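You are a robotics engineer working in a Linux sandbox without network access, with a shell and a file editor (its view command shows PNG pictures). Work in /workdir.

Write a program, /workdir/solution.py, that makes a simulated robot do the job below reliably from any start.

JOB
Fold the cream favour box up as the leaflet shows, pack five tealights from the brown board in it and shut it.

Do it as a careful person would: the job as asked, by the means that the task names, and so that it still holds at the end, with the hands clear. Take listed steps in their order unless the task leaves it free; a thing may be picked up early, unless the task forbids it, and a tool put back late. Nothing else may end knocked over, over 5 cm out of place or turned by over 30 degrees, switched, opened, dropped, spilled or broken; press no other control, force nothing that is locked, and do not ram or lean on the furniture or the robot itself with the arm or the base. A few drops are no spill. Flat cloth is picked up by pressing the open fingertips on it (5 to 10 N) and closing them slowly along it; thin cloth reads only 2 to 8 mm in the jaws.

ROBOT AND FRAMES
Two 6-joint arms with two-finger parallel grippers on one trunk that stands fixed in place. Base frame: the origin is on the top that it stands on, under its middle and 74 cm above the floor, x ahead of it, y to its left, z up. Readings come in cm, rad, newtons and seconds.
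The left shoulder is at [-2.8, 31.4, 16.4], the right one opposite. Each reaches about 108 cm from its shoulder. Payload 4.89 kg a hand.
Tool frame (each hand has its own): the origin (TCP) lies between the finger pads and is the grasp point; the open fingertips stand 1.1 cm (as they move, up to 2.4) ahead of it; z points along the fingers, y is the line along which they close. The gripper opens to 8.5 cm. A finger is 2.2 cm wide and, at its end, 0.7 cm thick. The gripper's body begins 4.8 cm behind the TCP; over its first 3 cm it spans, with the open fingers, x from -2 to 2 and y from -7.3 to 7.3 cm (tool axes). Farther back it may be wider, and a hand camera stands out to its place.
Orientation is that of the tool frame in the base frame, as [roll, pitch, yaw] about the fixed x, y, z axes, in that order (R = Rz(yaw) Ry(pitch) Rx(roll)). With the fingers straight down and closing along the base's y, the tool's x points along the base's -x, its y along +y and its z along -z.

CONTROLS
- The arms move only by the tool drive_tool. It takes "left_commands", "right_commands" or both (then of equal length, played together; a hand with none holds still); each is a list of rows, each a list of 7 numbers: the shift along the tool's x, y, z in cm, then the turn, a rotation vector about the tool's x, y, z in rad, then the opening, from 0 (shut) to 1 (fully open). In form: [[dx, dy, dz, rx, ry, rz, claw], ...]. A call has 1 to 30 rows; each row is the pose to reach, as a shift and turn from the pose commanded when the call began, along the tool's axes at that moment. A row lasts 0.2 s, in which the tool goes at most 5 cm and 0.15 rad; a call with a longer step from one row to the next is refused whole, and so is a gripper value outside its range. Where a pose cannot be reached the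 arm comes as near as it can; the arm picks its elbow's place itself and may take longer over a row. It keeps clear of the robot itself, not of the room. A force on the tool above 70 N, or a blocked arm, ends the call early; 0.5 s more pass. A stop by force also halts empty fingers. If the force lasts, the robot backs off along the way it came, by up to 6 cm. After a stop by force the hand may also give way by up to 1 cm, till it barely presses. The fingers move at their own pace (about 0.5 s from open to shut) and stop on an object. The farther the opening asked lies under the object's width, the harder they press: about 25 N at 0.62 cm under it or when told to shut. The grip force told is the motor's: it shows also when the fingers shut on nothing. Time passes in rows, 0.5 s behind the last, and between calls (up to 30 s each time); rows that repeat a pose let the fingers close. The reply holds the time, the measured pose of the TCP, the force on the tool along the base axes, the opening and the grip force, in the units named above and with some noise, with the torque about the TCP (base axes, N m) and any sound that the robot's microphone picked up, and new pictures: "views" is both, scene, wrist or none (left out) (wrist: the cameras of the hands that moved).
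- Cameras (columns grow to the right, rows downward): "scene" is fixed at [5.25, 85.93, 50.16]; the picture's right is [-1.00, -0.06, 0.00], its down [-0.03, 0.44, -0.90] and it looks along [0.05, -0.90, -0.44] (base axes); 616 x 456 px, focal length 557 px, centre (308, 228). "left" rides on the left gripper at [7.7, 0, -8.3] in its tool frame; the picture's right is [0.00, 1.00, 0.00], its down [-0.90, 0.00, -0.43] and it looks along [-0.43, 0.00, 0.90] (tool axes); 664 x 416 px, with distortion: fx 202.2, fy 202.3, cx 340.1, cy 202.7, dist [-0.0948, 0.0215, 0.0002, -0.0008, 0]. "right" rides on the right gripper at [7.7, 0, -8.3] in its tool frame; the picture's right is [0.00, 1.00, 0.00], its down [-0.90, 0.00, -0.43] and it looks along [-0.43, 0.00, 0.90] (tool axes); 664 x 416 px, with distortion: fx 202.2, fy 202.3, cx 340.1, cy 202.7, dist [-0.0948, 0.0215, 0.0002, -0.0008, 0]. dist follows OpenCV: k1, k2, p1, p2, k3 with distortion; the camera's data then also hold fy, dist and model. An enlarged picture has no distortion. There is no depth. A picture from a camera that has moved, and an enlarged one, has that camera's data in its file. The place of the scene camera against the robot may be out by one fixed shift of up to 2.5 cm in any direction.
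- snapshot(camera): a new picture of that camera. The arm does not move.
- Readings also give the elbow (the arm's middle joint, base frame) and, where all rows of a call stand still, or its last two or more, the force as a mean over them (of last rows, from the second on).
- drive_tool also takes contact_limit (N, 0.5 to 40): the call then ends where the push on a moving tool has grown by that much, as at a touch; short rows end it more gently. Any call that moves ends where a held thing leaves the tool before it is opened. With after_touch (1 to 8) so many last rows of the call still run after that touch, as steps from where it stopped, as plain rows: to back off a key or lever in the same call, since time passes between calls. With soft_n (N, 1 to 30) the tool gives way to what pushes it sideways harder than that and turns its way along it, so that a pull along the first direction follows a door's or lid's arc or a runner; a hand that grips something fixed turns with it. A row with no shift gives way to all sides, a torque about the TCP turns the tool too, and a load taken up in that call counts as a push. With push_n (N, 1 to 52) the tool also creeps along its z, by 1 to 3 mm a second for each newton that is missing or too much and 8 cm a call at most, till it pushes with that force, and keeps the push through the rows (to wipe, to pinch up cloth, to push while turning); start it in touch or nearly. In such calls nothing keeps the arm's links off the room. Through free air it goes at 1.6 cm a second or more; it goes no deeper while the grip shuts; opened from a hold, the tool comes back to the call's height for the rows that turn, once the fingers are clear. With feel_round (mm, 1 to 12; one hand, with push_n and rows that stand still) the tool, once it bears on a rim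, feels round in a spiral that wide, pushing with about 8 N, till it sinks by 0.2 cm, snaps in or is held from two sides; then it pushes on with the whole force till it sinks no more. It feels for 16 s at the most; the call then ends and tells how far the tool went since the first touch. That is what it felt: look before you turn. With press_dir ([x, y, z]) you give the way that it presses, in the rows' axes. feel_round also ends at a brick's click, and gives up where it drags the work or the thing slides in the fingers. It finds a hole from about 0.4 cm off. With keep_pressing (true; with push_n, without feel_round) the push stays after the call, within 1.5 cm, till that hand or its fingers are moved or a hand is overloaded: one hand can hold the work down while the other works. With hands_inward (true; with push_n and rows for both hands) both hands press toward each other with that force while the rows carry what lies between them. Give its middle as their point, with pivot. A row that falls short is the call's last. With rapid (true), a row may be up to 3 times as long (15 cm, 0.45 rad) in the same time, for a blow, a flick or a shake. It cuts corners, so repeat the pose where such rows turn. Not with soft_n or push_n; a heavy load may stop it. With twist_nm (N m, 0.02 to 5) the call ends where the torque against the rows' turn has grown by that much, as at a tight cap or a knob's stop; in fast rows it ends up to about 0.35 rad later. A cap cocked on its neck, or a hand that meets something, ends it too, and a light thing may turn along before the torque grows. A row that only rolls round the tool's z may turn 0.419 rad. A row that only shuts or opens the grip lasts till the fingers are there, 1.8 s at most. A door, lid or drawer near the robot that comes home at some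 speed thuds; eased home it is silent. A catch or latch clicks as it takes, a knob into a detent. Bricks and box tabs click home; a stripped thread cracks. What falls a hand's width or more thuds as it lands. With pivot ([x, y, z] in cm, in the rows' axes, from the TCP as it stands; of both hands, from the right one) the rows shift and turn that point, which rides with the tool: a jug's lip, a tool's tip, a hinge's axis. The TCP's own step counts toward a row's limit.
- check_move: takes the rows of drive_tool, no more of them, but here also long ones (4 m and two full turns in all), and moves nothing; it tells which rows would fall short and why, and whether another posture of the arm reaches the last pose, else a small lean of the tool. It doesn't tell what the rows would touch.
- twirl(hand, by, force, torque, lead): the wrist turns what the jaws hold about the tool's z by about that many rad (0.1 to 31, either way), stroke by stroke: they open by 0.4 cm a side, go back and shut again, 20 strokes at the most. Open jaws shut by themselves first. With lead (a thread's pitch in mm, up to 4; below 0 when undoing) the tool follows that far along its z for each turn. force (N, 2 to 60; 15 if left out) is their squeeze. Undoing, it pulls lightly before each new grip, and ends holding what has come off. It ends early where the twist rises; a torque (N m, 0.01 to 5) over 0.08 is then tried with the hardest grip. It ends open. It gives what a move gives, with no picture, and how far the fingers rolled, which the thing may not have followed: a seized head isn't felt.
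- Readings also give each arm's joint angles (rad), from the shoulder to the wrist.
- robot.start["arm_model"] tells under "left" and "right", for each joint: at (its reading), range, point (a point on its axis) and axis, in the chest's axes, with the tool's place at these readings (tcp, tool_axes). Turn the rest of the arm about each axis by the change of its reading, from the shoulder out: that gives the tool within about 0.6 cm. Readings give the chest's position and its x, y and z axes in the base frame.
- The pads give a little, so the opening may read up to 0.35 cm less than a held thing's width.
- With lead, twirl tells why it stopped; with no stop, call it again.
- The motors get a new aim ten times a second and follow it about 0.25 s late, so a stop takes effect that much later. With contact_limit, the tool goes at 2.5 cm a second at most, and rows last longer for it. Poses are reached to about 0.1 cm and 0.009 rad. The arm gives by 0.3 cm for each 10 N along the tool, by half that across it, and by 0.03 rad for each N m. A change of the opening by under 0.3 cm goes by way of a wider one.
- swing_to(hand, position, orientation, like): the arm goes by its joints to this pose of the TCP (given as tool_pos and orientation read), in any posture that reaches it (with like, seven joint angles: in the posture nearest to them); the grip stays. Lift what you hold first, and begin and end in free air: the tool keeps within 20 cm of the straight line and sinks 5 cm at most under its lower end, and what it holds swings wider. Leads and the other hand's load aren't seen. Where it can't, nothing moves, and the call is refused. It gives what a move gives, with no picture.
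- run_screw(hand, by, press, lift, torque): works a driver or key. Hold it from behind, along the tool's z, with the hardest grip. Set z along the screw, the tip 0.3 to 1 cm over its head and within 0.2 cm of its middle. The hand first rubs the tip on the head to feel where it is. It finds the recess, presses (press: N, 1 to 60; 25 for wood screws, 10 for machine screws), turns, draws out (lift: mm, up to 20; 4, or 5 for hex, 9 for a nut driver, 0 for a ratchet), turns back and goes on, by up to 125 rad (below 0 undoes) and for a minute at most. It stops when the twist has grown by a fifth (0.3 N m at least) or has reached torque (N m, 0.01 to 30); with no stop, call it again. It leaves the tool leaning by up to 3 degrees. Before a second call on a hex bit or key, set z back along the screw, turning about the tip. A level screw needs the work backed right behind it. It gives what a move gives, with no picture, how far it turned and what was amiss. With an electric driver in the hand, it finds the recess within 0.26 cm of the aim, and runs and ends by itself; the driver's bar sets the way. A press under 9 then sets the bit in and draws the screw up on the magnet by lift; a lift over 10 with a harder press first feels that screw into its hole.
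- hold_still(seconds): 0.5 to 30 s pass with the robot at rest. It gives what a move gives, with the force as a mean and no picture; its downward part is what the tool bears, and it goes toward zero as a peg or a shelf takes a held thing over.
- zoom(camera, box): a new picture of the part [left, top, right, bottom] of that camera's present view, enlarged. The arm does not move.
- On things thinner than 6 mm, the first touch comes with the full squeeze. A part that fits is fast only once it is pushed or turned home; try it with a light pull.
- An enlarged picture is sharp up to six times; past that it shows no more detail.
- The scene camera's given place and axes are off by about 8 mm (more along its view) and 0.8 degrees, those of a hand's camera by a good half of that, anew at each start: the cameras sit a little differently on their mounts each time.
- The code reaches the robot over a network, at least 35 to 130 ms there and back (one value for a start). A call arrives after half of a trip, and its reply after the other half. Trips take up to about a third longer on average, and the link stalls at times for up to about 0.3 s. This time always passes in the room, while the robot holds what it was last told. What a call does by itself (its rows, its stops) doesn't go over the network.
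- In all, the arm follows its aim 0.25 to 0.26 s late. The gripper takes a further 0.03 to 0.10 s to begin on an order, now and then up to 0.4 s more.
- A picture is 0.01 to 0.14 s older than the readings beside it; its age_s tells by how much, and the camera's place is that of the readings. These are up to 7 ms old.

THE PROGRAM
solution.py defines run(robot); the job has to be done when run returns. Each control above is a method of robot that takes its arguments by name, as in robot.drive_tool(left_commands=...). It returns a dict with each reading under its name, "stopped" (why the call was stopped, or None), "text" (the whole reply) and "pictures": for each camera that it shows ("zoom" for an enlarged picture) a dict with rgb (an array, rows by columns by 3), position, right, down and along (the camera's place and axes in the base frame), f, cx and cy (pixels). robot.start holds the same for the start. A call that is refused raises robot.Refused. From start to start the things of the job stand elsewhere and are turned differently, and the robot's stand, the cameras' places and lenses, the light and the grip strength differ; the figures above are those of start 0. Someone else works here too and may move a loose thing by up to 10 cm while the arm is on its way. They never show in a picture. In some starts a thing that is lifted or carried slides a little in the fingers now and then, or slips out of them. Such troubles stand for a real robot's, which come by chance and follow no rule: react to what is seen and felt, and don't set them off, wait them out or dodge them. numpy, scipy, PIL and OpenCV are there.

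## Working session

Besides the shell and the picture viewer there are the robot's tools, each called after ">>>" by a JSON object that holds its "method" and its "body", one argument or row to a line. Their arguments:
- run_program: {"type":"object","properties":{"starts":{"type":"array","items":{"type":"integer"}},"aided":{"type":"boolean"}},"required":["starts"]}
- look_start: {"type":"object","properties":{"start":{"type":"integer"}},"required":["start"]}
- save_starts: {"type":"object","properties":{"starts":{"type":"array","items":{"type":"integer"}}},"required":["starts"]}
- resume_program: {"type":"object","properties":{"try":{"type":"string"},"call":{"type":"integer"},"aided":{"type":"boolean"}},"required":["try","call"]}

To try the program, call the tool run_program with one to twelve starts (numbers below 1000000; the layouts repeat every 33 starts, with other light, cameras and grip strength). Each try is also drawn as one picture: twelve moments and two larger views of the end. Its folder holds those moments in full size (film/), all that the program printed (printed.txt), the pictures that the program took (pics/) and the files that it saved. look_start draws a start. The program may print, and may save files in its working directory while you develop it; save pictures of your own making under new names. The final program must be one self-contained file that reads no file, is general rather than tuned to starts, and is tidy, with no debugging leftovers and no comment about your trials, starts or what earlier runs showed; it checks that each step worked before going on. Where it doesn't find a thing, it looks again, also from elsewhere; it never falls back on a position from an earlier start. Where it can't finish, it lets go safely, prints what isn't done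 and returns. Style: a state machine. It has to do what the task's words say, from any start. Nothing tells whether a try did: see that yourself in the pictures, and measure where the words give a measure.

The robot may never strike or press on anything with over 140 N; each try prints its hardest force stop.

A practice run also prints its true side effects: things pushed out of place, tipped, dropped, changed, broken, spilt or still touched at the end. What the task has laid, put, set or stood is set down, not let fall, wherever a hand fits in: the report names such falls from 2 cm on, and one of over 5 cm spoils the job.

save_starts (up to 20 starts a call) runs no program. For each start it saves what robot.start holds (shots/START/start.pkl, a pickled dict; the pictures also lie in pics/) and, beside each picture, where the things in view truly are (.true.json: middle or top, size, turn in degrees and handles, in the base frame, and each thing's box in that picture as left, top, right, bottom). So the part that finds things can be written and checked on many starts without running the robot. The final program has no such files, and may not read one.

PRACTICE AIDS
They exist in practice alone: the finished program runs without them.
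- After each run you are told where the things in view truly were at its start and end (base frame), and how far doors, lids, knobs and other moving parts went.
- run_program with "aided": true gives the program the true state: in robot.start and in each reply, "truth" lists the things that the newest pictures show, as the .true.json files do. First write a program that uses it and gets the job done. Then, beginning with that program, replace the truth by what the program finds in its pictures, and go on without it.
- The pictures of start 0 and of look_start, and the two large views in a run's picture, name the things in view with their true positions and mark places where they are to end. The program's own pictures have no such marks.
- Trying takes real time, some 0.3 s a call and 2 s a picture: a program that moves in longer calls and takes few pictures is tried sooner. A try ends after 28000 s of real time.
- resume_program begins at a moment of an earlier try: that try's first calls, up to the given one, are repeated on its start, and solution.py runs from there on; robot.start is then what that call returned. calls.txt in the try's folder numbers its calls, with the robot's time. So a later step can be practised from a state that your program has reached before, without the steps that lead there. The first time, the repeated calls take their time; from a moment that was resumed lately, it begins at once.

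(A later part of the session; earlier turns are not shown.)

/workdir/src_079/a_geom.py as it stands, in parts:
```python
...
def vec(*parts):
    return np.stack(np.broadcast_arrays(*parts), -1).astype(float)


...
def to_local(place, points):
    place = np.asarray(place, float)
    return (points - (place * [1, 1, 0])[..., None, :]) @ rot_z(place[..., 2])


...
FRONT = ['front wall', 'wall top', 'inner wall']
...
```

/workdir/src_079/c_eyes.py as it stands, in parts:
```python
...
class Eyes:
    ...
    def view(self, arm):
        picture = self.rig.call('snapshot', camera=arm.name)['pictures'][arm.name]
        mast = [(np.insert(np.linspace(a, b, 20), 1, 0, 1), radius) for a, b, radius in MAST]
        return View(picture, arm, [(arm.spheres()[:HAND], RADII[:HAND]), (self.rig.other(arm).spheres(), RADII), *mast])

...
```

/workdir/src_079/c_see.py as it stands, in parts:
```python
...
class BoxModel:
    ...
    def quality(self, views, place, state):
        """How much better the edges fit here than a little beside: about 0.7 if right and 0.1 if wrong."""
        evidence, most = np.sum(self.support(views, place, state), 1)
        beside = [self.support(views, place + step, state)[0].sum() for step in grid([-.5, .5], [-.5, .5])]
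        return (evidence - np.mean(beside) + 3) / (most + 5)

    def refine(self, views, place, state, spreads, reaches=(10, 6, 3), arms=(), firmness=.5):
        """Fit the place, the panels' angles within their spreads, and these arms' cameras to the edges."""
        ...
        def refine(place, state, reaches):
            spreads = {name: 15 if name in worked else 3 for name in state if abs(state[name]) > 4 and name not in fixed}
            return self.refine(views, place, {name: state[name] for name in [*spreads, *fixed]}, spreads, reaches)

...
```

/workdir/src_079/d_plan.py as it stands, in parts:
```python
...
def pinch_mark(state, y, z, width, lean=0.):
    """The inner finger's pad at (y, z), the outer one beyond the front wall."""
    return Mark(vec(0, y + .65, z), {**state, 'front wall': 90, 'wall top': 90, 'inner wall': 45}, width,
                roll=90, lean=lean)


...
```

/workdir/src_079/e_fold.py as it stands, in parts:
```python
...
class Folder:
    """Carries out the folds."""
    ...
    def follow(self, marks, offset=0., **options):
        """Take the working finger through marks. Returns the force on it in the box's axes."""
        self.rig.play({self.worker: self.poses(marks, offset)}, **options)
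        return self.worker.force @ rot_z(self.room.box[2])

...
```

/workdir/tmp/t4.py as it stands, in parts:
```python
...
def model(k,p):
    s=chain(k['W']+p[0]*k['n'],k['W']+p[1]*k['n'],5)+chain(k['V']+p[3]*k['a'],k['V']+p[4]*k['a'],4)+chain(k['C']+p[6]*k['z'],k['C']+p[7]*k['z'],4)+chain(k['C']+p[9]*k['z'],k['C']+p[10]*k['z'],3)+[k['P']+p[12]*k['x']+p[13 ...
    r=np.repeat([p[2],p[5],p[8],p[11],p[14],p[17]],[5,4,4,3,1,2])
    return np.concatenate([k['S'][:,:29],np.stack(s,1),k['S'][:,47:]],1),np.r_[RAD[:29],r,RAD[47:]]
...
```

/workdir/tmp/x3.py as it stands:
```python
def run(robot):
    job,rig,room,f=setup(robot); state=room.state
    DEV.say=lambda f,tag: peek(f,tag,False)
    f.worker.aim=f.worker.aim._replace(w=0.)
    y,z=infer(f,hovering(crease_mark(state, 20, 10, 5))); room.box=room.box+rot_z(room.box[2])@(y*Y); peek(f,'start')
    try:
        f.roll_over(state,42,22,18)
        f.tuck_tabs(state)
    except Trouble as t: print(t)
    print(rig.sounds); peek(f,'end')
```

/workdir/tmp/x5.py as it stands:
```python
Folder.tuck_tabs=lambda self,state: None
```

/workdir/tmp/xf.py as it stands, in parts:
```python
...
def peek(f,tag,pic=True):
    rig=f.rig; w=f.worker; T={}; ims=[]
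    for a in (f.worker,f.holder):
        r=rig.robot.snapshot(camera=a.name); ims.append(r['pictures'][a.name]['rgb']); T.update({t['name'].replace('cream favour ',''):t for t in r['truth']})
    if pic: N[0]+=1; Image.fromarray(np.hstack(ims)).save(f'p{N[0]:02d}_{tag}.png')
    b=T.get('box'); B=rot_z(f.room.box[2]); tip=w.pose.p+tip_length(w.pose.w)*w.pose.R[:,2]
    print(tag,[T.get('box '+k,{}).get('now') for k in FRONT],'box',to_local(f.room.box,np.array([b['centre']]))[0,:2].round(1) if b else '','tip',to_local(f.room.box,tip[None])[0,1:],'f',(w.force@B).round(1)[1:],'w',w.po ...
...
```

View /workdir/tmp/m1.png

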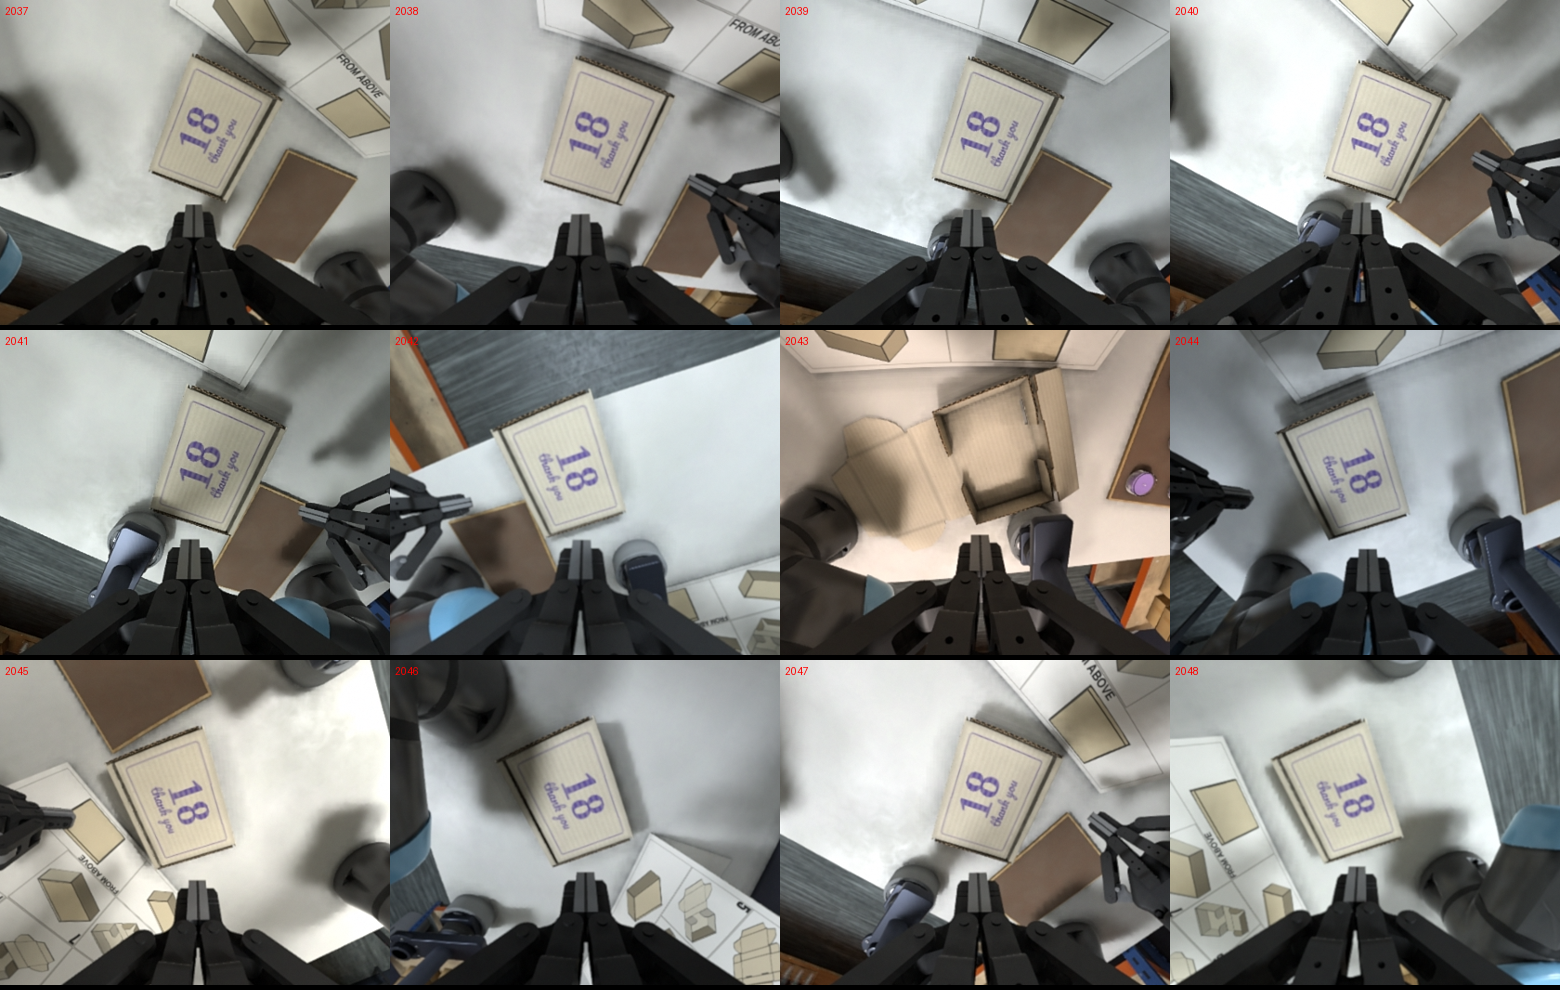

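View /workdir/tmp/m2.png

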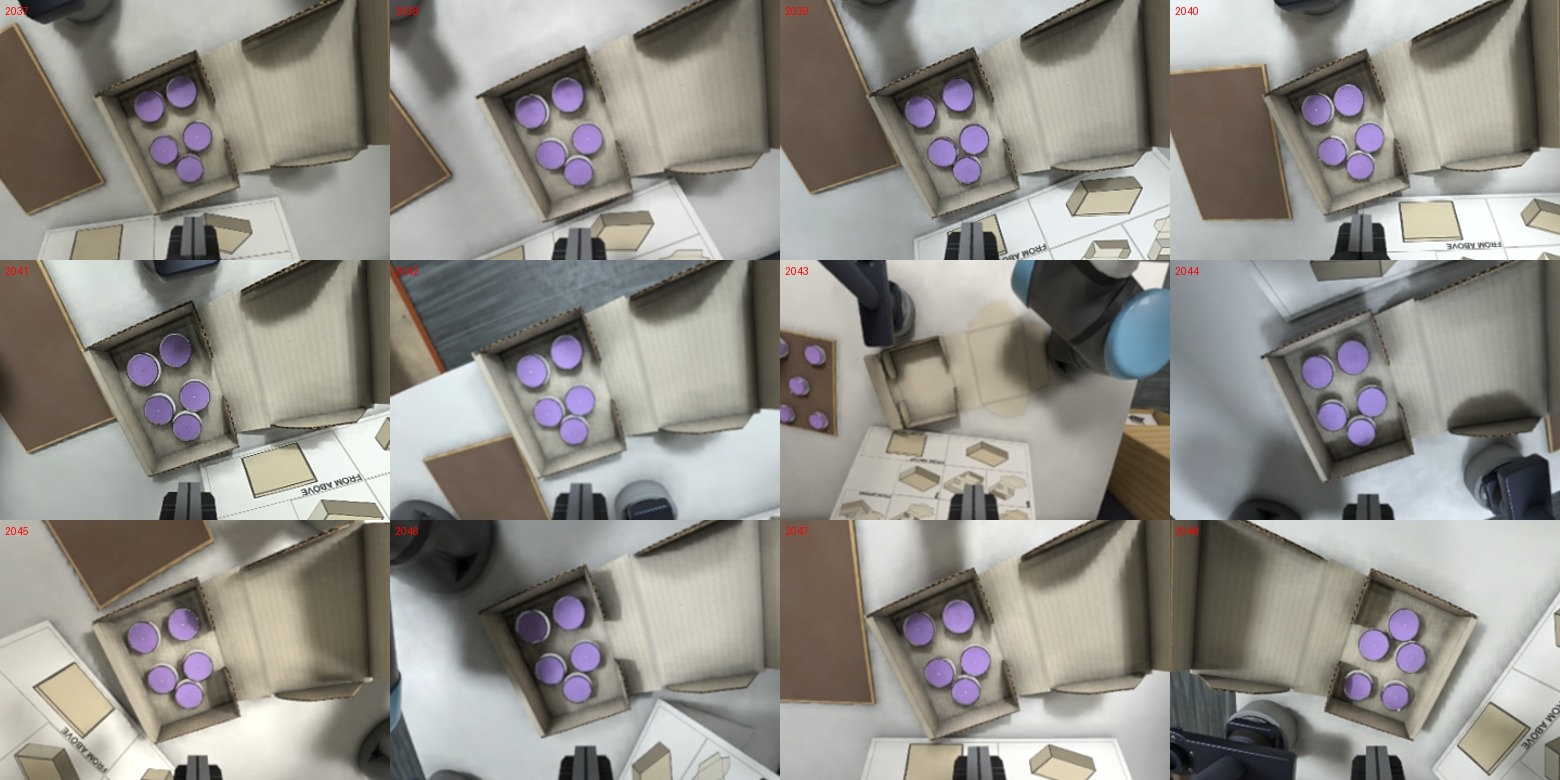

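```bash
cd /workdir; for d in runs/079* runs/080*; do echo $d; grep -E "\] (crease|flat|relax|trap|catch|low)" $d/log.txt | head -9 | cut -c1-60 | awk '{printf "%s ", $0; print ""}' | sed 's/  */ /g' | tr '\n' '|' | sed 's/ hf [0-9.-]*//g; s/\[[0-9]*\] //g' | cut -c1-420; echo; done
```

```text
runs/079_start2025

runs/079_start2026

runs/079_start2027

runs/079_start2028

runs/079_start2029

runs/079_start2030

runs/079_start2031

runs/079_start2032

runs/079_start2033

runs/079_start2034

runs/079_start2035

runs/079_start2036

runs/080_start2037

runs/080_start2038

runs/080_start2039

runs/080_start2040

runs/080_start2041

runs/080_start2042

runs/080_start2043

runs/080_start2044

runs/080_start2045

runs/080_start2046

runs/080_start2047

runs/080_start2048
grep: runs/079_start2025/log.txt: No such file or directory
grep: runs/079_start2026/log.txt: No such file or directory
grep: runs/079_start2027/log.txt: No such file or directory
grep: runs/079_start2028/log.txt: No such file or directory
grep: runs/079_start2029/log.txt: No such file or directory
grep: runs/079_start2030/log.txt: No such file or directory
grep: runs/079_start2031/log.txt: No such file or directory
grep: runs/079_start2032/log.txt: No such file or directory
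grep: runs/079_start2033/log.txt: No such file or directory
grep: runs/079_start2034/log.txt: No such file or directory
grep: runs/079_start2035/log.txt: No such file or directory
grep: runs/079_start2036/log.txt: No such file or directory
grep: runs/080_start2037/log.txt: No such file or directory
grep: runs/080_start2038/log.txt: No such file or directory
grep: runs/080_start2039/log.txt: No such file or directory
grep: runs/080_start2040/log.txt: No such file or directory
grep: runs/080_start2041/log.txt: No such file or directory
grep: runs/080_start2042/log.txt: No such file or directory
grep: runs/080_start2043/log.txt: No such file or directory
grep: runs/080_start2044/log.txt: No such file or directory
grep: runs/080_start2045/log.txt: No such file or directory
grep: runs/080_start2046/log.txt: No such file or directory
grep: runs/080_start2047/log.txt: No such file or directory
grep: runs/080_start2048/log.txt: No such file or directory
```

```bash
cd /workdir; ls -dt runs/* | head -5; for d in $(ls -dt runs/* | head -2); do echo $d; cat $d/printed.txt; done; grep -n "PANELS" -B1 -A22 src/a_geom.py | sed -n 1,70p; grep -n "def refine" -A48 src/c_see.py
```

```text
runs/082_start2040
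runs/081_start2043
runs/080_start2040
runs/080_start2047
runs/080_start2041
runs/082_start2040
stance [ 1.28 -4.   -1.78  3.5 ] offset y,z [-0.1  -0.03] cost 0.01
start [48.4, 18.9, 8.6] box [-0.   0.1] tip [-13.55   9.  ] f [0.5 0. ] w 0.0 0.0
crease [91.1, 56.2, 10.7] box [-0.   0.1] tip [-6.04  5.96] f [-10.4  14. ] w 0.0 0.0
flat [91.1, 68.1, -2.5] box [-0.   0.1] tip [-5.88  5.83] f [-10.4  33.8] w 0.0 0.0
relax [91.0, 58.6, 8.2] box [-0.   0.1] tip [-5.68  6.16] f [-4.3  4.5] w 0.0 0.0
flat [83.9, 90.2, 20.0] box [-0.  -0.5] tip [-5.73  5.32] f [-0.1 20.6] w 0.0 0.0
relax [84.5, 75.2, 11.4] box [-0.  -0.5] tip [-5.62  6.07] f [-0.5  1.6] w 0.0 0.0
flat [83.2, 90.4, 18.7] box [-0.  -0.5] tip [-5.68  5.3 ] f [ 4.3 20.1] w 0.0 0.0
trap [77.6, 80.7, 11.4] box [ 0.1 -0.5] tip [-7.49  5.  ] f [-0.3  3.1] w 4.23 4.2
catch [90.7, 85.5, 22.4] box [ 0.  -0.4] tip [-5.11  4.27] f [-14.8   0.1] w 4.5 4.2

end [90.5, 96.5, 49.4] box [ 0.  -0.4] tip [-5.62  2.19] f [-12.   12.4] w 3.33 3.16
runs/081_start2043
stance [  0.46  -4.   -12.72   0.5 ] offset y,z [-0.2  -0.06] cost 0.0
start [48.6, 14.3, 12.8] box [-0.   0.2] tip [-13.56   9.18] f [-0.1  0. ] w 0.01 0.0
crease [91.2, 41.4, 20.4] box [-0.   0.2] tip [-5.91  6.34] f [-7.2 11.8] w 0.01 0.0
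flat [91.4, 56.2, 20.4] box [-0.   0.2] tip [-5.73  6.13] f [-6.2 32.7] w 0.01 0.0
relax [91.2, 46.2, 20.4] box [-0.   0.2] tip [-5.68  6.43] f [-4.2  3.8] w 0.01 0.0
flat [86.3, 51.8, 62.3] box [-0.  -0.4] tip [-5.57  5.84] f [ 2.1 20.5] w 0.01 0.0
relax [85.8, 45.0, 44.9] box [-0.  -0.4] tip [-5.62  6.43] f [0.1 3.2] w 0.01 0.0
flat [87.1, 50.3, 74.0] box [-0.  -0.4] tip [-5.58  5.58] f [ 6.3 15.9] w 0.01 0.0
trap [77.6, 43.9, 55.4] box [-0.  -0.4] tip [-7.63  5.29] f [0.1 3.4] w 4.3 4.2
catch [90.9, 39.1, 74.5] box [-0.  -0.4] tip [-5.07  4.7 ] f [-8.5  2.3] w 4.14 4.2

end [90.7, 34.5, 99.6] box [-0.  -0.4] tip [-5.38  3.45] f [-12.   34.8] w 3.54 3.16
269-Panel = namedtuple('Panel', 'parent hinge out length outline')
270:PANELS = {
271-    'base': Panel(None, 0 * X, X, 0, rect(-8.66, 8.66, -6.69, 6.66)),
272-    'front wall': Panel('base', -6.69 * Y, -Y, 5.29, rect(-8.66, 8.66, -11.98, -6.69)),
273-    'wall top': Panel('front wall', -11.98 * Y, -Y, .68, rect(-8.3, 8.3, -12.66, -11.98)),
274-    'inner wall': Panel('wall top', -12.66 * Y, -Y, 5.24, rect(-8.05, 8.05, -17.9, -12.66)),
275-    'back wall': Panel('base', 6.66 * Y, Y, 5.28, rect(-8.66, 8.66, 6.66, 11.94)),
276-    'lid': Panel('back wall', 11.94 * Y, Y, 12.46, rect(-8.18, 8.18, 11.94, 24.25)),
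277-    'flap': Panel('lid', 24.25 * Y, Y, 4.45, [(-7.75, 24.25), (7.75, 24.25), (6.5, 28.7), (-6.5, 28.7)]),
278-}
279-for sx, hand in ((-1, 'left'), (1, 'right')):
280:    PANELS[hand + ' side'] = Panel('base', sx * 8.66 * X, sx * X, 5.26, rect(sx * 8.66, sx * 13.92, -6.31, 6.31))
281:    PANELS[hand + ' wing'] = Panel('lid', sx * 8.18 * X, sx * X, 4.45, [
282-        (sx * x, y) for x, y in ((8.18, 12.45), (9.9, 13.3), (11.4, 14.9), (12.65, 17.4), (12.65, 21.85), (8.18, 23.8))])
283-    for sy, end in ((-1, 'front'), (1, 'back')):
284:        PANELS[f'{hand} {end} ear'] = Panel(hand + ' side', sy * 6.31 * Y, sy * Y, 5.9, [
285-            (sx * x, sy * y) for x, y in ((9, 6.31), (13.7, 6.31), (13.7, 10.7), (12.2, 12.2), (9, 12.2))])
286-SIDES = ['left side', 'right side']
287-EARS = ['left front ear', 'right front ear', 'left back ear', 'right back ear']
288-FRONT = ['front wall', 'wall top', 'inner wall']
289-WINGS = ['left wing', 'right wing']
290-LID_FLAPS = WINGS + ['flap']
291-LATCHED = dict.fromkeys(FRONT + SIDES + EARS[:2], 90)
292-SHUT = dict.fromkeys(LID_FLAPS + EARS + ['back wall', 'lid'], 89)
293-
294-
295-def folded(name, points, state):
296-    """Where points of a panel of the flat blank come to lie."""
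297-    points = np.array(points, float)
298-    while name != 'base':
299:        panel = PANELS[name]
300-        if state.get(name):
301-            hinge = panel.hinge + CARD / 2 * Z
302-            points = hinge + (points - hinge) @ rot(cross(panel.out, Z), state[name]).T
303-        name = panel.parent
304-    return points
305-
306-
307-def standing_sides(state):
308-    return [name for name in SIDES if state.get(name, 0) > 50]
309-
310-
311-def front_angles(state):
312-    return state.get('front wall', 0), state.get('wall top', 0) + state.get('inner wall', 0)
313-
314-
315-def front_closed(state):
316-    wall, bend = front_angles(state)
317-    return wall > 78 and bend > 155
318-
319-
320-def lid_angle(state):
321-    """From the flat blank: 180 when shut."""
--
336-    return thinned(np.concatenate([folded(name, vec(*along(panel.outline, 2.2).T, CARD / 2), state)
337:                                   for name, panel in PANELS.items()]))
338-
339-
340-def raised(points, level=1.5):
341-    return np.r_[points[points[:, 2] > level], FAR]
342-
343-
344-# ---------------------------------------------------------------- the room
345-
346-BOARD = 8.5, 12, .9  # half width, half length, thickness
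347-LEAFLET = 21, 9.65, 26.5  # half width, half depth, height
348-LIGHT_RADIUS, LIGHT_HEIGHT, WAX_LEVEL = 2.1, 2., 1.4
349-TABLE = np.array([35, 59.7])  # half depth, half width
350-
351-
249:    def refine(self, views, place, state, spreads, reaches=(10, 6, 3), arms=(), firmness=.5):
250-        """Fit the place, the panels' angles within their spreads, and these arms' cameras to the edges."""
251-        names = list(spreads)
252-        start = np.r_[place, [state.get(name, 0) for name in names], np.zeros(6 * len(arms))]
253-        spread = np.r_[np.array([1, 1, 4]) / firmness, list(spreads.values()), ([.4] * 3 + [.5] * 3) * len(arms)]
254-        values = np.r_[start[:3 + len(names)], *(arm.camera_error for arm in arms)]
255-
256-        def unpack(values):
257-            for arm, error in zip(arms, values[3 + len(names):].reshape(-1, 6)):
258-                arm.camera_error = error
259-            return values[:3], {**state, **dict(zip(names, values[3:]))}
260-
261-        def misses(values):
262-            R, t = self.frames(*unpack(values))
263-            return np.concatenate([((view.pixels(apply(R[owner], local) + t[owner]) - at) * across).sum(-1)
264-                                   for view, owner, local, at, across in matches])
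265-
266-        for reach in reaches:
267-            matches, weights = [], []
268-            for view in views:
269-                owner, hinge, local, at, across, strength = self.edges(view, *unpack(values), reach)
270-                steps = np.arange(-reach, reach + 1)
271-                peak = (np.sqrt(strength) * np.exp(-.5 * (steps / reach) ** 2)).argmax(1)
272-                around = strength ** 2 * (abs(steps - steps[peak, None]) <= 2) + 1e-9
273-                at = at + across * (around @ steps / around.sum(1))[:, None]
274-                matches.append((view, owner, local, at, across / norm(across)[:, None] ** 2))
275-                weights.append(np.clip(strength[np.arange(len(at)), peak] - .15, 0, .8) * np.where(hinge > 0, .3, 1))
276-            miss = misses(values)
277-            slopes = np.array([(misses(values + .01 * step) - miss) / .01 for step in np.eye(len(values))]).T
278-            change = 0 * values
279-            for scale in (reach, reach / 2, max(reach / 4, 1), 1):
280-                weight = .5 * np.concatenate(weights) / (1 + ((miss + slopes @ change) / scale) ** 2) ** 2
281-                change = -np.linalg.solve(slopes.T * weight @ slopes + np.diag(spread ** -2),
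282-                                          slopes.T * weight @ miss + (values - start) / spread ** 2)
283-            values = values + change
284-        return unpack(values)
285-
286-    def fit(self, views, place, state, worked):
287-        """The evidence, place and state that result from a guess. Panels that do not fit are tried at all angles."""
288-        fixed = LATCHED if LATCHED.items() <= state.items() else {}
289-
290:        def refine(place, state, reaches):
291-            spreads = {name: 15 if name in worked else 3 for name in state if abs(state[name]) > 4 and name not in fixed}
292-            return self.refine(views, place, {name: state[name] for name in [*spreads, *fixed]}, spreads, reaches)
293-
294-        guess = state
295-        place, state = refine(place, state, (12, 7, 4))
296-        for _ in range(2):
297-            evidence, most = self.support(views, place, state)
298-            doubtful = [name for name, got, could in zip(PANELS, evidence, most)
299-                        if name in {*worked, *state} - {*fixed} and got < could * (.5 if name in worked else .1) - 1]
300-            before = state
301-            for name in doubtful:
302-                trials = [state] + [{**state, name: angle} for angle in range(-45 * ('ear' in name), 136, 5)]
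303-                values = [self.score(views, place, trial) for trial in trials]
304-                values[0] += 1 if name in worked else 3
305-                state = trials[np.argmax(values)]
306-            if state is before:
307-                break
308-            place, state = refine(place, state, (6, 3))
309-        surprise = sum(min(abs(state.get(name, 0) - guess.get(name, 0)) / 10, 2) for name in PANELS)
310-        return self.score(views, place, state) - surprise, place, state
311-
312-    def read(self, views, place, states, worked, rng):
313-        """The best fit from some guessed states, starting at a place and at wherever the card shows."""
314-        starts = []
315-        for state in states:
316-            for start in (place, self.pattern(state).locate(views, place, [16, 16, 45], rng)):
317-                start = self.refine(views, start, state, {}, (12, 6))[0]
318-                starts.append((self.score(views, start, state), start, state))
319-        starts.sort(key=lambda start: -start[0])
320-        distinct = [start for i, start in enumerate(starts) if not any(
321-            start[2] is other[2] and norm(start[1] - other[1]) < .5 for other in starts[:i])]
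322-        return max((self.fit(views, start, state, worked) for _, start, state in distinct[:3]), key=lambda fit: fit[0])
323-
324-
```

```bash
cd /workdir; cat > tmp/x6.py <<'E'
def sight(self,state,tag):
    eyes,room=self.eyes,self.room
    for arms in ([self.holder],[self.worker],self.rig.arms):
        views=[eyes.view(a) for a in arms]
        st={**state,'front wall':91,'wall top':60,'inner wall':15}
        place,st=eyes.model.refine(views,room.box,st,{'front wall':3,'wall top':15,'inner wall':15},(10,6,3),firmness=1)
        print('   sight',tag,[a.name for a in arms],to_local(room.box,vec(*place[:2],0)[None])[0,:2],round(place[2]-room.box[2],1),[round(st[k]) for k in FRONT],round(eyes.model.quality(views,place,st),2))
def square_top(self, state):
    def press(y, z, wait):
        return self.follow([pinch_mark(state, y, z, 0.)], step=.4, wait=wait) @ self.fold.out
    press(-5.95, 6.05, 2)
    press(-5.85, 4.5, 1); peek(self,'flat')
    for y in (-5.65,-5.45,-5.25):
        push=press(y, 4.5, 1); peek(self,f'drag{y}',False)
    push = press(-5.6, 6.05, 2); peek(self,'relax')
    sight(self,state,'relax')
    press(-5.85, 4.5, 8); peek(self,'flat',False)
Folder.square_top=square_top
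E
./mk.sh tmp/xf.py tmp/x3.py tmp/x5.py tmp/x6.py
```

```text
(no output)
```

>>> {"method": "resume_program", "body": {
  "try": "080_start2043",
  "call": 218,
  "aided": true
}}

```text
start 2043: the program ran to its end; ended at 523 s after 40 calls; force stops 0; side effects: favour is still touched; favour front is still touched; favour inner is still touched; picture: runs/083_start2043/film.png
truly, at the start (base frame, cm): cream favour box middle [9.4, 27.0, 0.2], turned -7.0 degrees; tealight middle [21.8, -31.2, 1.9], turned -69.0 degrees; cream favour box inside top [9.4, 27.2, 0.3], turned -7.0 degrees; tealight middle [6.3, -27.6, 1.9], turned -120.0 degrees; tealight middle [15.1, -25.0, 1.9], turned -103.0 degrees; tealight middle [8.3, -18.9, 1.9], turned -137.0 degrees; tealight middle [23.9, -22.4, 1.9], turned -86.0 degrees; box leaflet middle [37.7, 10.3, 13.3], turned -97.0 degrees
truly, at the end (base frame, cm): cream favour box middle [14.7, 19.8, 0.1], turned 6.0 degrees; tealight middle [8.3, -18.9, 1.9], turned -137.0 degrees; cream favour box wall top middle [15.4, 13.5, 5.6], turned to 58.6 degrees (shut 90.0, open 0.0); cream favour box inner wall middle [15.1, 16.3, 5.3], turned to 41.9 degrees (shut 90.0, open 0.0); cream favour box front wall middle [15.4, 13.2, 2.8], turned to 89.6 degrees (shut 90.0, open 0.0); cream favour box right back ear middle [20.0, 26.9, 3.1], turned to 87.0 degrees (shut 90.0, open 0.0); cream favour box right front ear middle [21.3, 14.4, 3.1], turned to 95.5 degrees (shut 90.0, open 0.0); cream favour box back wall middle [13.8, 29.1, 0.2], turned to 0.3 degrees (shut 90.0, open 0.0); cream favour box left front ear middle [9.6, 12.9, 2.9], turned to 89.6 degrees (shut 90.0, open 0.0); cream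 favour box right side middle [23.6, 20.7, 2.8], turned to 84.4 degrees (shut 90.0, open 0.0); cream favour box left back ear middle [8.3, 25.7, 2.9], turned to 87.1 degrees (shut 90.0, open 0.0); cream favour box left side middle [6.0, 18.9, 2.8], turned to 87.9 degrees (shut 90.0, open 0.0); cream favour box lid middle [12.9, 37.9, 0.2], turned to -0.1 degrees (shut 90.0, open 0.0); cream favour box right lid wing middle [23.0, 39.2, 0.2], turned to 0.0 degrees (shut 90.0, open 0.0); cream favour box left lid wing middle [2.7, 37.1, 0.2], turned to 0.0 degrees (shut 90.0, open 0.0); box leaflet middle [37.7, 10.3, 13.3], turned -97.0 degrees
truly, parts that move: cream favour box right back ear turns from 90 (shut) to 0 (open) degrees: 87.1 at the start, 87 to 87.1 on the way, 87 at the end; cream favour box inner wall turns from 90 (shut) to 0 (open) degrees: 12.8 at the start, 12.8 to 42.2 on the way, 41.9 at the end; cream favour box back wall turns from 90 (shut) to 0 (open) degrees: 0.3 at the start, 0.3 to 0.3 on the way, 0.3 at the end; cream favour box right side turns from 90 (shut) to 0 (open) degrees: 81.9 at the start, 81.9 to 85.6 on the way, 84.4 at the end; cream favour box wall top turns from 90 (shut) to 0 (open) degrees: 14.3 at the start, 14.3 to 68.8 on the way, 58.6 at the end; cream favour box left back ear turns from 90 (shut) to 0 (open) degrees: 87.1 at the start, 87.1 to 87.1 on the way, 87.1 at the end; cream favour box front wall turns from 90 (shut) to 0 (open) degrees: 48.6 at the start, 48.6 to 91.4 on the way, 89.6 at the end; cream favour box right front ear turns from 90 (shut) to 0 (open) degrees: 88.2 at the start, 88.2 to 99.7 on the way, 95.5 at the end
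stance [  0.46  -4.   -12.72   0.5 ] offset y,z [-0.2  -0.06] cost 0.0
start [48.6, 14.3, 12.8] box [-0.   0.2] tip [-13.56   9.18] f [-0.1  0. ] w 0.01 0.0
crease [91.3, 41.7, 20.3] box [-0.   0.2] tip [-5.92  6.35] f [-7.5 12.1] w 0.01 0.0
flat [91.4, 56.1, 20.3] box [-0.   0.2] tip [-5.75  6.13] f [-6.3 31.7] w 0.01 0.0
drag-5.65 [91.3, 59.1, 20.3] box [-0.   0.2] tip [-5.73  6.09] f [-9.8 35.3] w 0.01 0.0
drag-5.45 [91.4, 61.5, 20.3] box [-0.   0.2] tip [-5.7   6.06] f [-16.7  32.2] w 0.01 0.0
drag-5.25 [91.4, 63.7, 20.5] box [-0.   0.2] tip [-5.57  6.05] f [-17.7  32.7] w 0.01 0.0
relax [90.9, 49.4, 20.1] box [-0.   0.2] tip [-5.67  6.38] f [-2.2  2.7] w 0.01 0.0
   sight relax ['left'] [-0.29  0.2 ] -0.9 [91, 60, 15] 0.51
   sight relax ['right'] [0.62 0.01] 0.1 [90, 53, 9] 0.65
   sight relax ['left', 'right'] [-0.15  0.17] -0.2 [89, 65, 20] 0.42
flat [90.4, 68.8, 21.8] box [-0.   0.2] tip [-5.55  5.99] f [ 0.9 26.9] w 0.01 0.0
trap [85.1, 58.0, 19.9] box [-0.   0.2] tip [-7.53  5.31] f [-1.2  4.4] w 4.18 4.2
catch [90.5, 56.5, 25.3] box [-0.   0.2] tip [-4.75  4.85] f [-1.   3.6] w 4.52 4.2

end [89.7, 58.2, 42.1] box [-0.   0.2] tip [-5.36  2.84] f [-4.  17.6] w 4.03 3.16
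```

>>> {"method": "resume_program", "body": {
  "try": "080_start2040",
  "call": 220,
  "aided": true
}}

```text
start 2040: the program ran to its end; ended at 522 s after 40 calls; force stops 0; side effects: favour is still touched; favour front is still touched; favour inner is still touched; favour left side is still touched; picture: runs/084_start2040/film.png
truly, at the start (base frame, cm): cream favour box middle [8.3, 22.3, 0.2], turned 160.0 degrees; tealight middle [27.9, -23.8, 1.9], turned -62.0 degrees; cream favour box inside top [8.2, 22.1, 0.3], turned 160.0 degrees; tealight middle [20.4, -18.5, 1.9], turned -96.0 degrees; tealight middle [28.9, -14.9, 1.9], turned -79.0 degrees; tealight middle [13.0, -13.1, 1.9], turned -130.0 degrees; tealight middle [12.0, -22.1, 1.9], turned -113.0 degrees; box leaflet middle [42.4, 20.6, 13.3], turned -96.0 degrees; cream favour box left front ear middle [22.1, 27.1, 0.2], turned to -0.0 degrees (shut 90.0, open 0.0); cream favour box left side middle [18.9, 18.4, 0.2], turned to -0.0 degrees (shut 90.0, open 0.0)
truly, at the end (base frame, cm): cream favour box middle [15.2, 12.0, 0.1], turned 23.0 degrees; tealight middle [27.9, -23.8, 1.9], turned -62.0 degrees; tealight middle [20.4, -18.5, 1.9], turned -96.0 degrees; tealight middle [28.9, -14.9, 1.9], turned -79.0 degrees; tealight middle [13.0, -13.1, 1.9], turned -130.0 degrees; tealight middle [12.0, -22.1, 1.9], turned -113.0 degrees; cream favour box wall top middle [17.7, 6.0, 5.6], turned to 65.7 degrees (shut 90.0, open 0.0); cream favour box inner wall middle [16.6, 8.6, 6.6], turned to 7.1 degrees (shut 90.0, open 0.0); cream favour box front wall middle [17.8, 5.8, 2.8], turned to 88.0 degrees (shut 90.0, open 0.0); cream favour box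 right front ear middle [22.9, 8.4, 2.9], turned to 89.5 degrees (shut 90.0, open 0.0); cream favour box left back ear middle [7.3, 15.8, 2.9], turned to 86.5 degrees (shut 90.0, open 0.0); cream favour box back wall middle [11.5, 20.6, 0.1], turned to 0.3 degrees (shut 90.0, open 0.0); cream favour box right back ear middle [18.0, 20.2, 2.8], turned to 87.0 degrees (shut 90.0, open 0.0); cream favour box left side middle [7.1, 8.6, 2.8], turned to 87.8 degrees (shut 90.0, open 0.0); cream favour box left front ear middle [12.3, 3.9, 2.9], turned to 89.4 degrees (shut 90.0, open 0.0); cream favour box right side middle [23.2, 15.4, 2.8], turned to 88.7 degrees (shut 90.0, open 0.0)
truly, parts that move: cream favour box left front ear turns from 90 (shut) to 0 (open) degrees: -0 at the start, -0 to 116.6 on the way, 89.4 at the end; cream favour box left side turns from 90 (shut) to 0 (open) degrees: -0 at the start, -0 to 89 on the way, 87.8 at the end; cream favour box inner wall turns from 90 (shut) to 0 (open) degrees: 8.6 at the start, -12.4 to 10.3 on the way, 7.1 at the end; cream favour box left back ear turns from 90 (shut) to 0 (open) degrees: 86.5 at the start, 86.5 to 86.5 on the way, 86.5 at the end; cream favour box back wall turns from 90 (shut) to 0 (open) degrees: 0.2 at the start, 0.2 to 0.3 on the way, 0.3 at the end; cream favour box right back ear turns from 90 (shut) to 0 (open) degrees: 87 at the start, 87 to 87 on the way, 87 at the end; cream favour box wall top turns from 90 (shut) to 0 (open) degrees: 18.9 at the start, 18.9 to 76.5 on the way, 65.7 at the end; cream favour box right side turns from 90 (shut) to 0 (open) degrees: 89.3 at the start, 88.7 to 89.3 on the way, 88.7 at the end
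stance [ 1.28 -4.   -1.78  3.5 ] offset y,z [-0.1  -0.03] cost 0.01
start [48.4, 18.9, 8.6] box [-0.   0.1] tip [-13.55   9.  ] f [0.5 0. ] w 0.0 0.0
crease [91.0, 56.9, 10.2] box [-0.   0.1] tip [-6.05  5.94] f [-10.1  14.2] w 0.0 0.0
flat [91.0, 70.9, -5.5] box [-0.   0.1] tip [-5.86  5.82] f [-10.5  33.6] w 0.0 0.0
drag-5.65 [91.2, 73.8, -9.0] box [-0.   0.1] tip [-5.83  5.78] f [-13.4  32.5] w 0.0 0.0
drag-5.45 [91.3, 75.0, -10.5] box [-0.   0.1] tip [-5.83  5.77] f [-16.8  33.7] w 0.0 0.0
drag-5.25 [91.5, 76.5, -12.4] box [-0.   0.1] tip [-5.78  5.74] f [-25.   34.4] w 0.0 0.0
relax [90.9, 64.6, 1.7] box [-0.   0.1] tip [-5.65  6.08] f [-4.7  5. ] w 0.0 0.0
   sight relax ['left'] [0.04 0.03] -0.3 [91, 60, 15] 0.41
   sight relax ['right'] [-0.27  0.39] 0.3 [91, 61, 16] 0.48
   sight relax ['left', 'right'] [-0.28  0.23] 0.7 [92, 60, 14] 0.31
flat [90.5, 75.3, -9.3] box [-0.   0.1] tip [-5.63  5.86] f [-2.2 35.1] w 0.0 0.0
trap [87.5, 63.4, 4.9] box [0.1 0.1] tip [-7.46  5.1 ] f [-1.1  5. ] w 4.3 4.2
catch [90.5, 63.8, 3.6] box [0.1 0.1] tip [-4.97  4.5 ] f [-12.2   1.8] w 4.52 4.2

end [88.0, 65.7, 7.1] box [0.1 0.1] tip [-5.19  3.99] f [-11.8  52.1] w 4.54 3.16
```

```bash
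cd /workdir; cp tmp/final_079.py solution.py; ls runs/083_start2043 runs/084_start2040; python3 - <<'E'
from PIL import Image
import numpy as np,glob
ims=[np.array(Image.open(f)) for d in ('083_start2043','084_start2040') for f in sorted(glob.glob(f'runs/{d}/**/p0[24]*.png',recursive=True))]
Image.fromarray(np.vstack(ims)).save('tmp/m1.png')
E
```

```text
runs/083_start2043:
calls.txt
film
film.png
log.txt
p01_start.png
p02_flat.png
p03_relax.png
p04_end.png
pics
printed.txt
solution.py

runs/084_start2040:
calls.txt
film
film.png
log.txt
p01_start.png
p02_flat.png
p03_relax.png
p04_end.png
pics
printed.txt
solution.py
```

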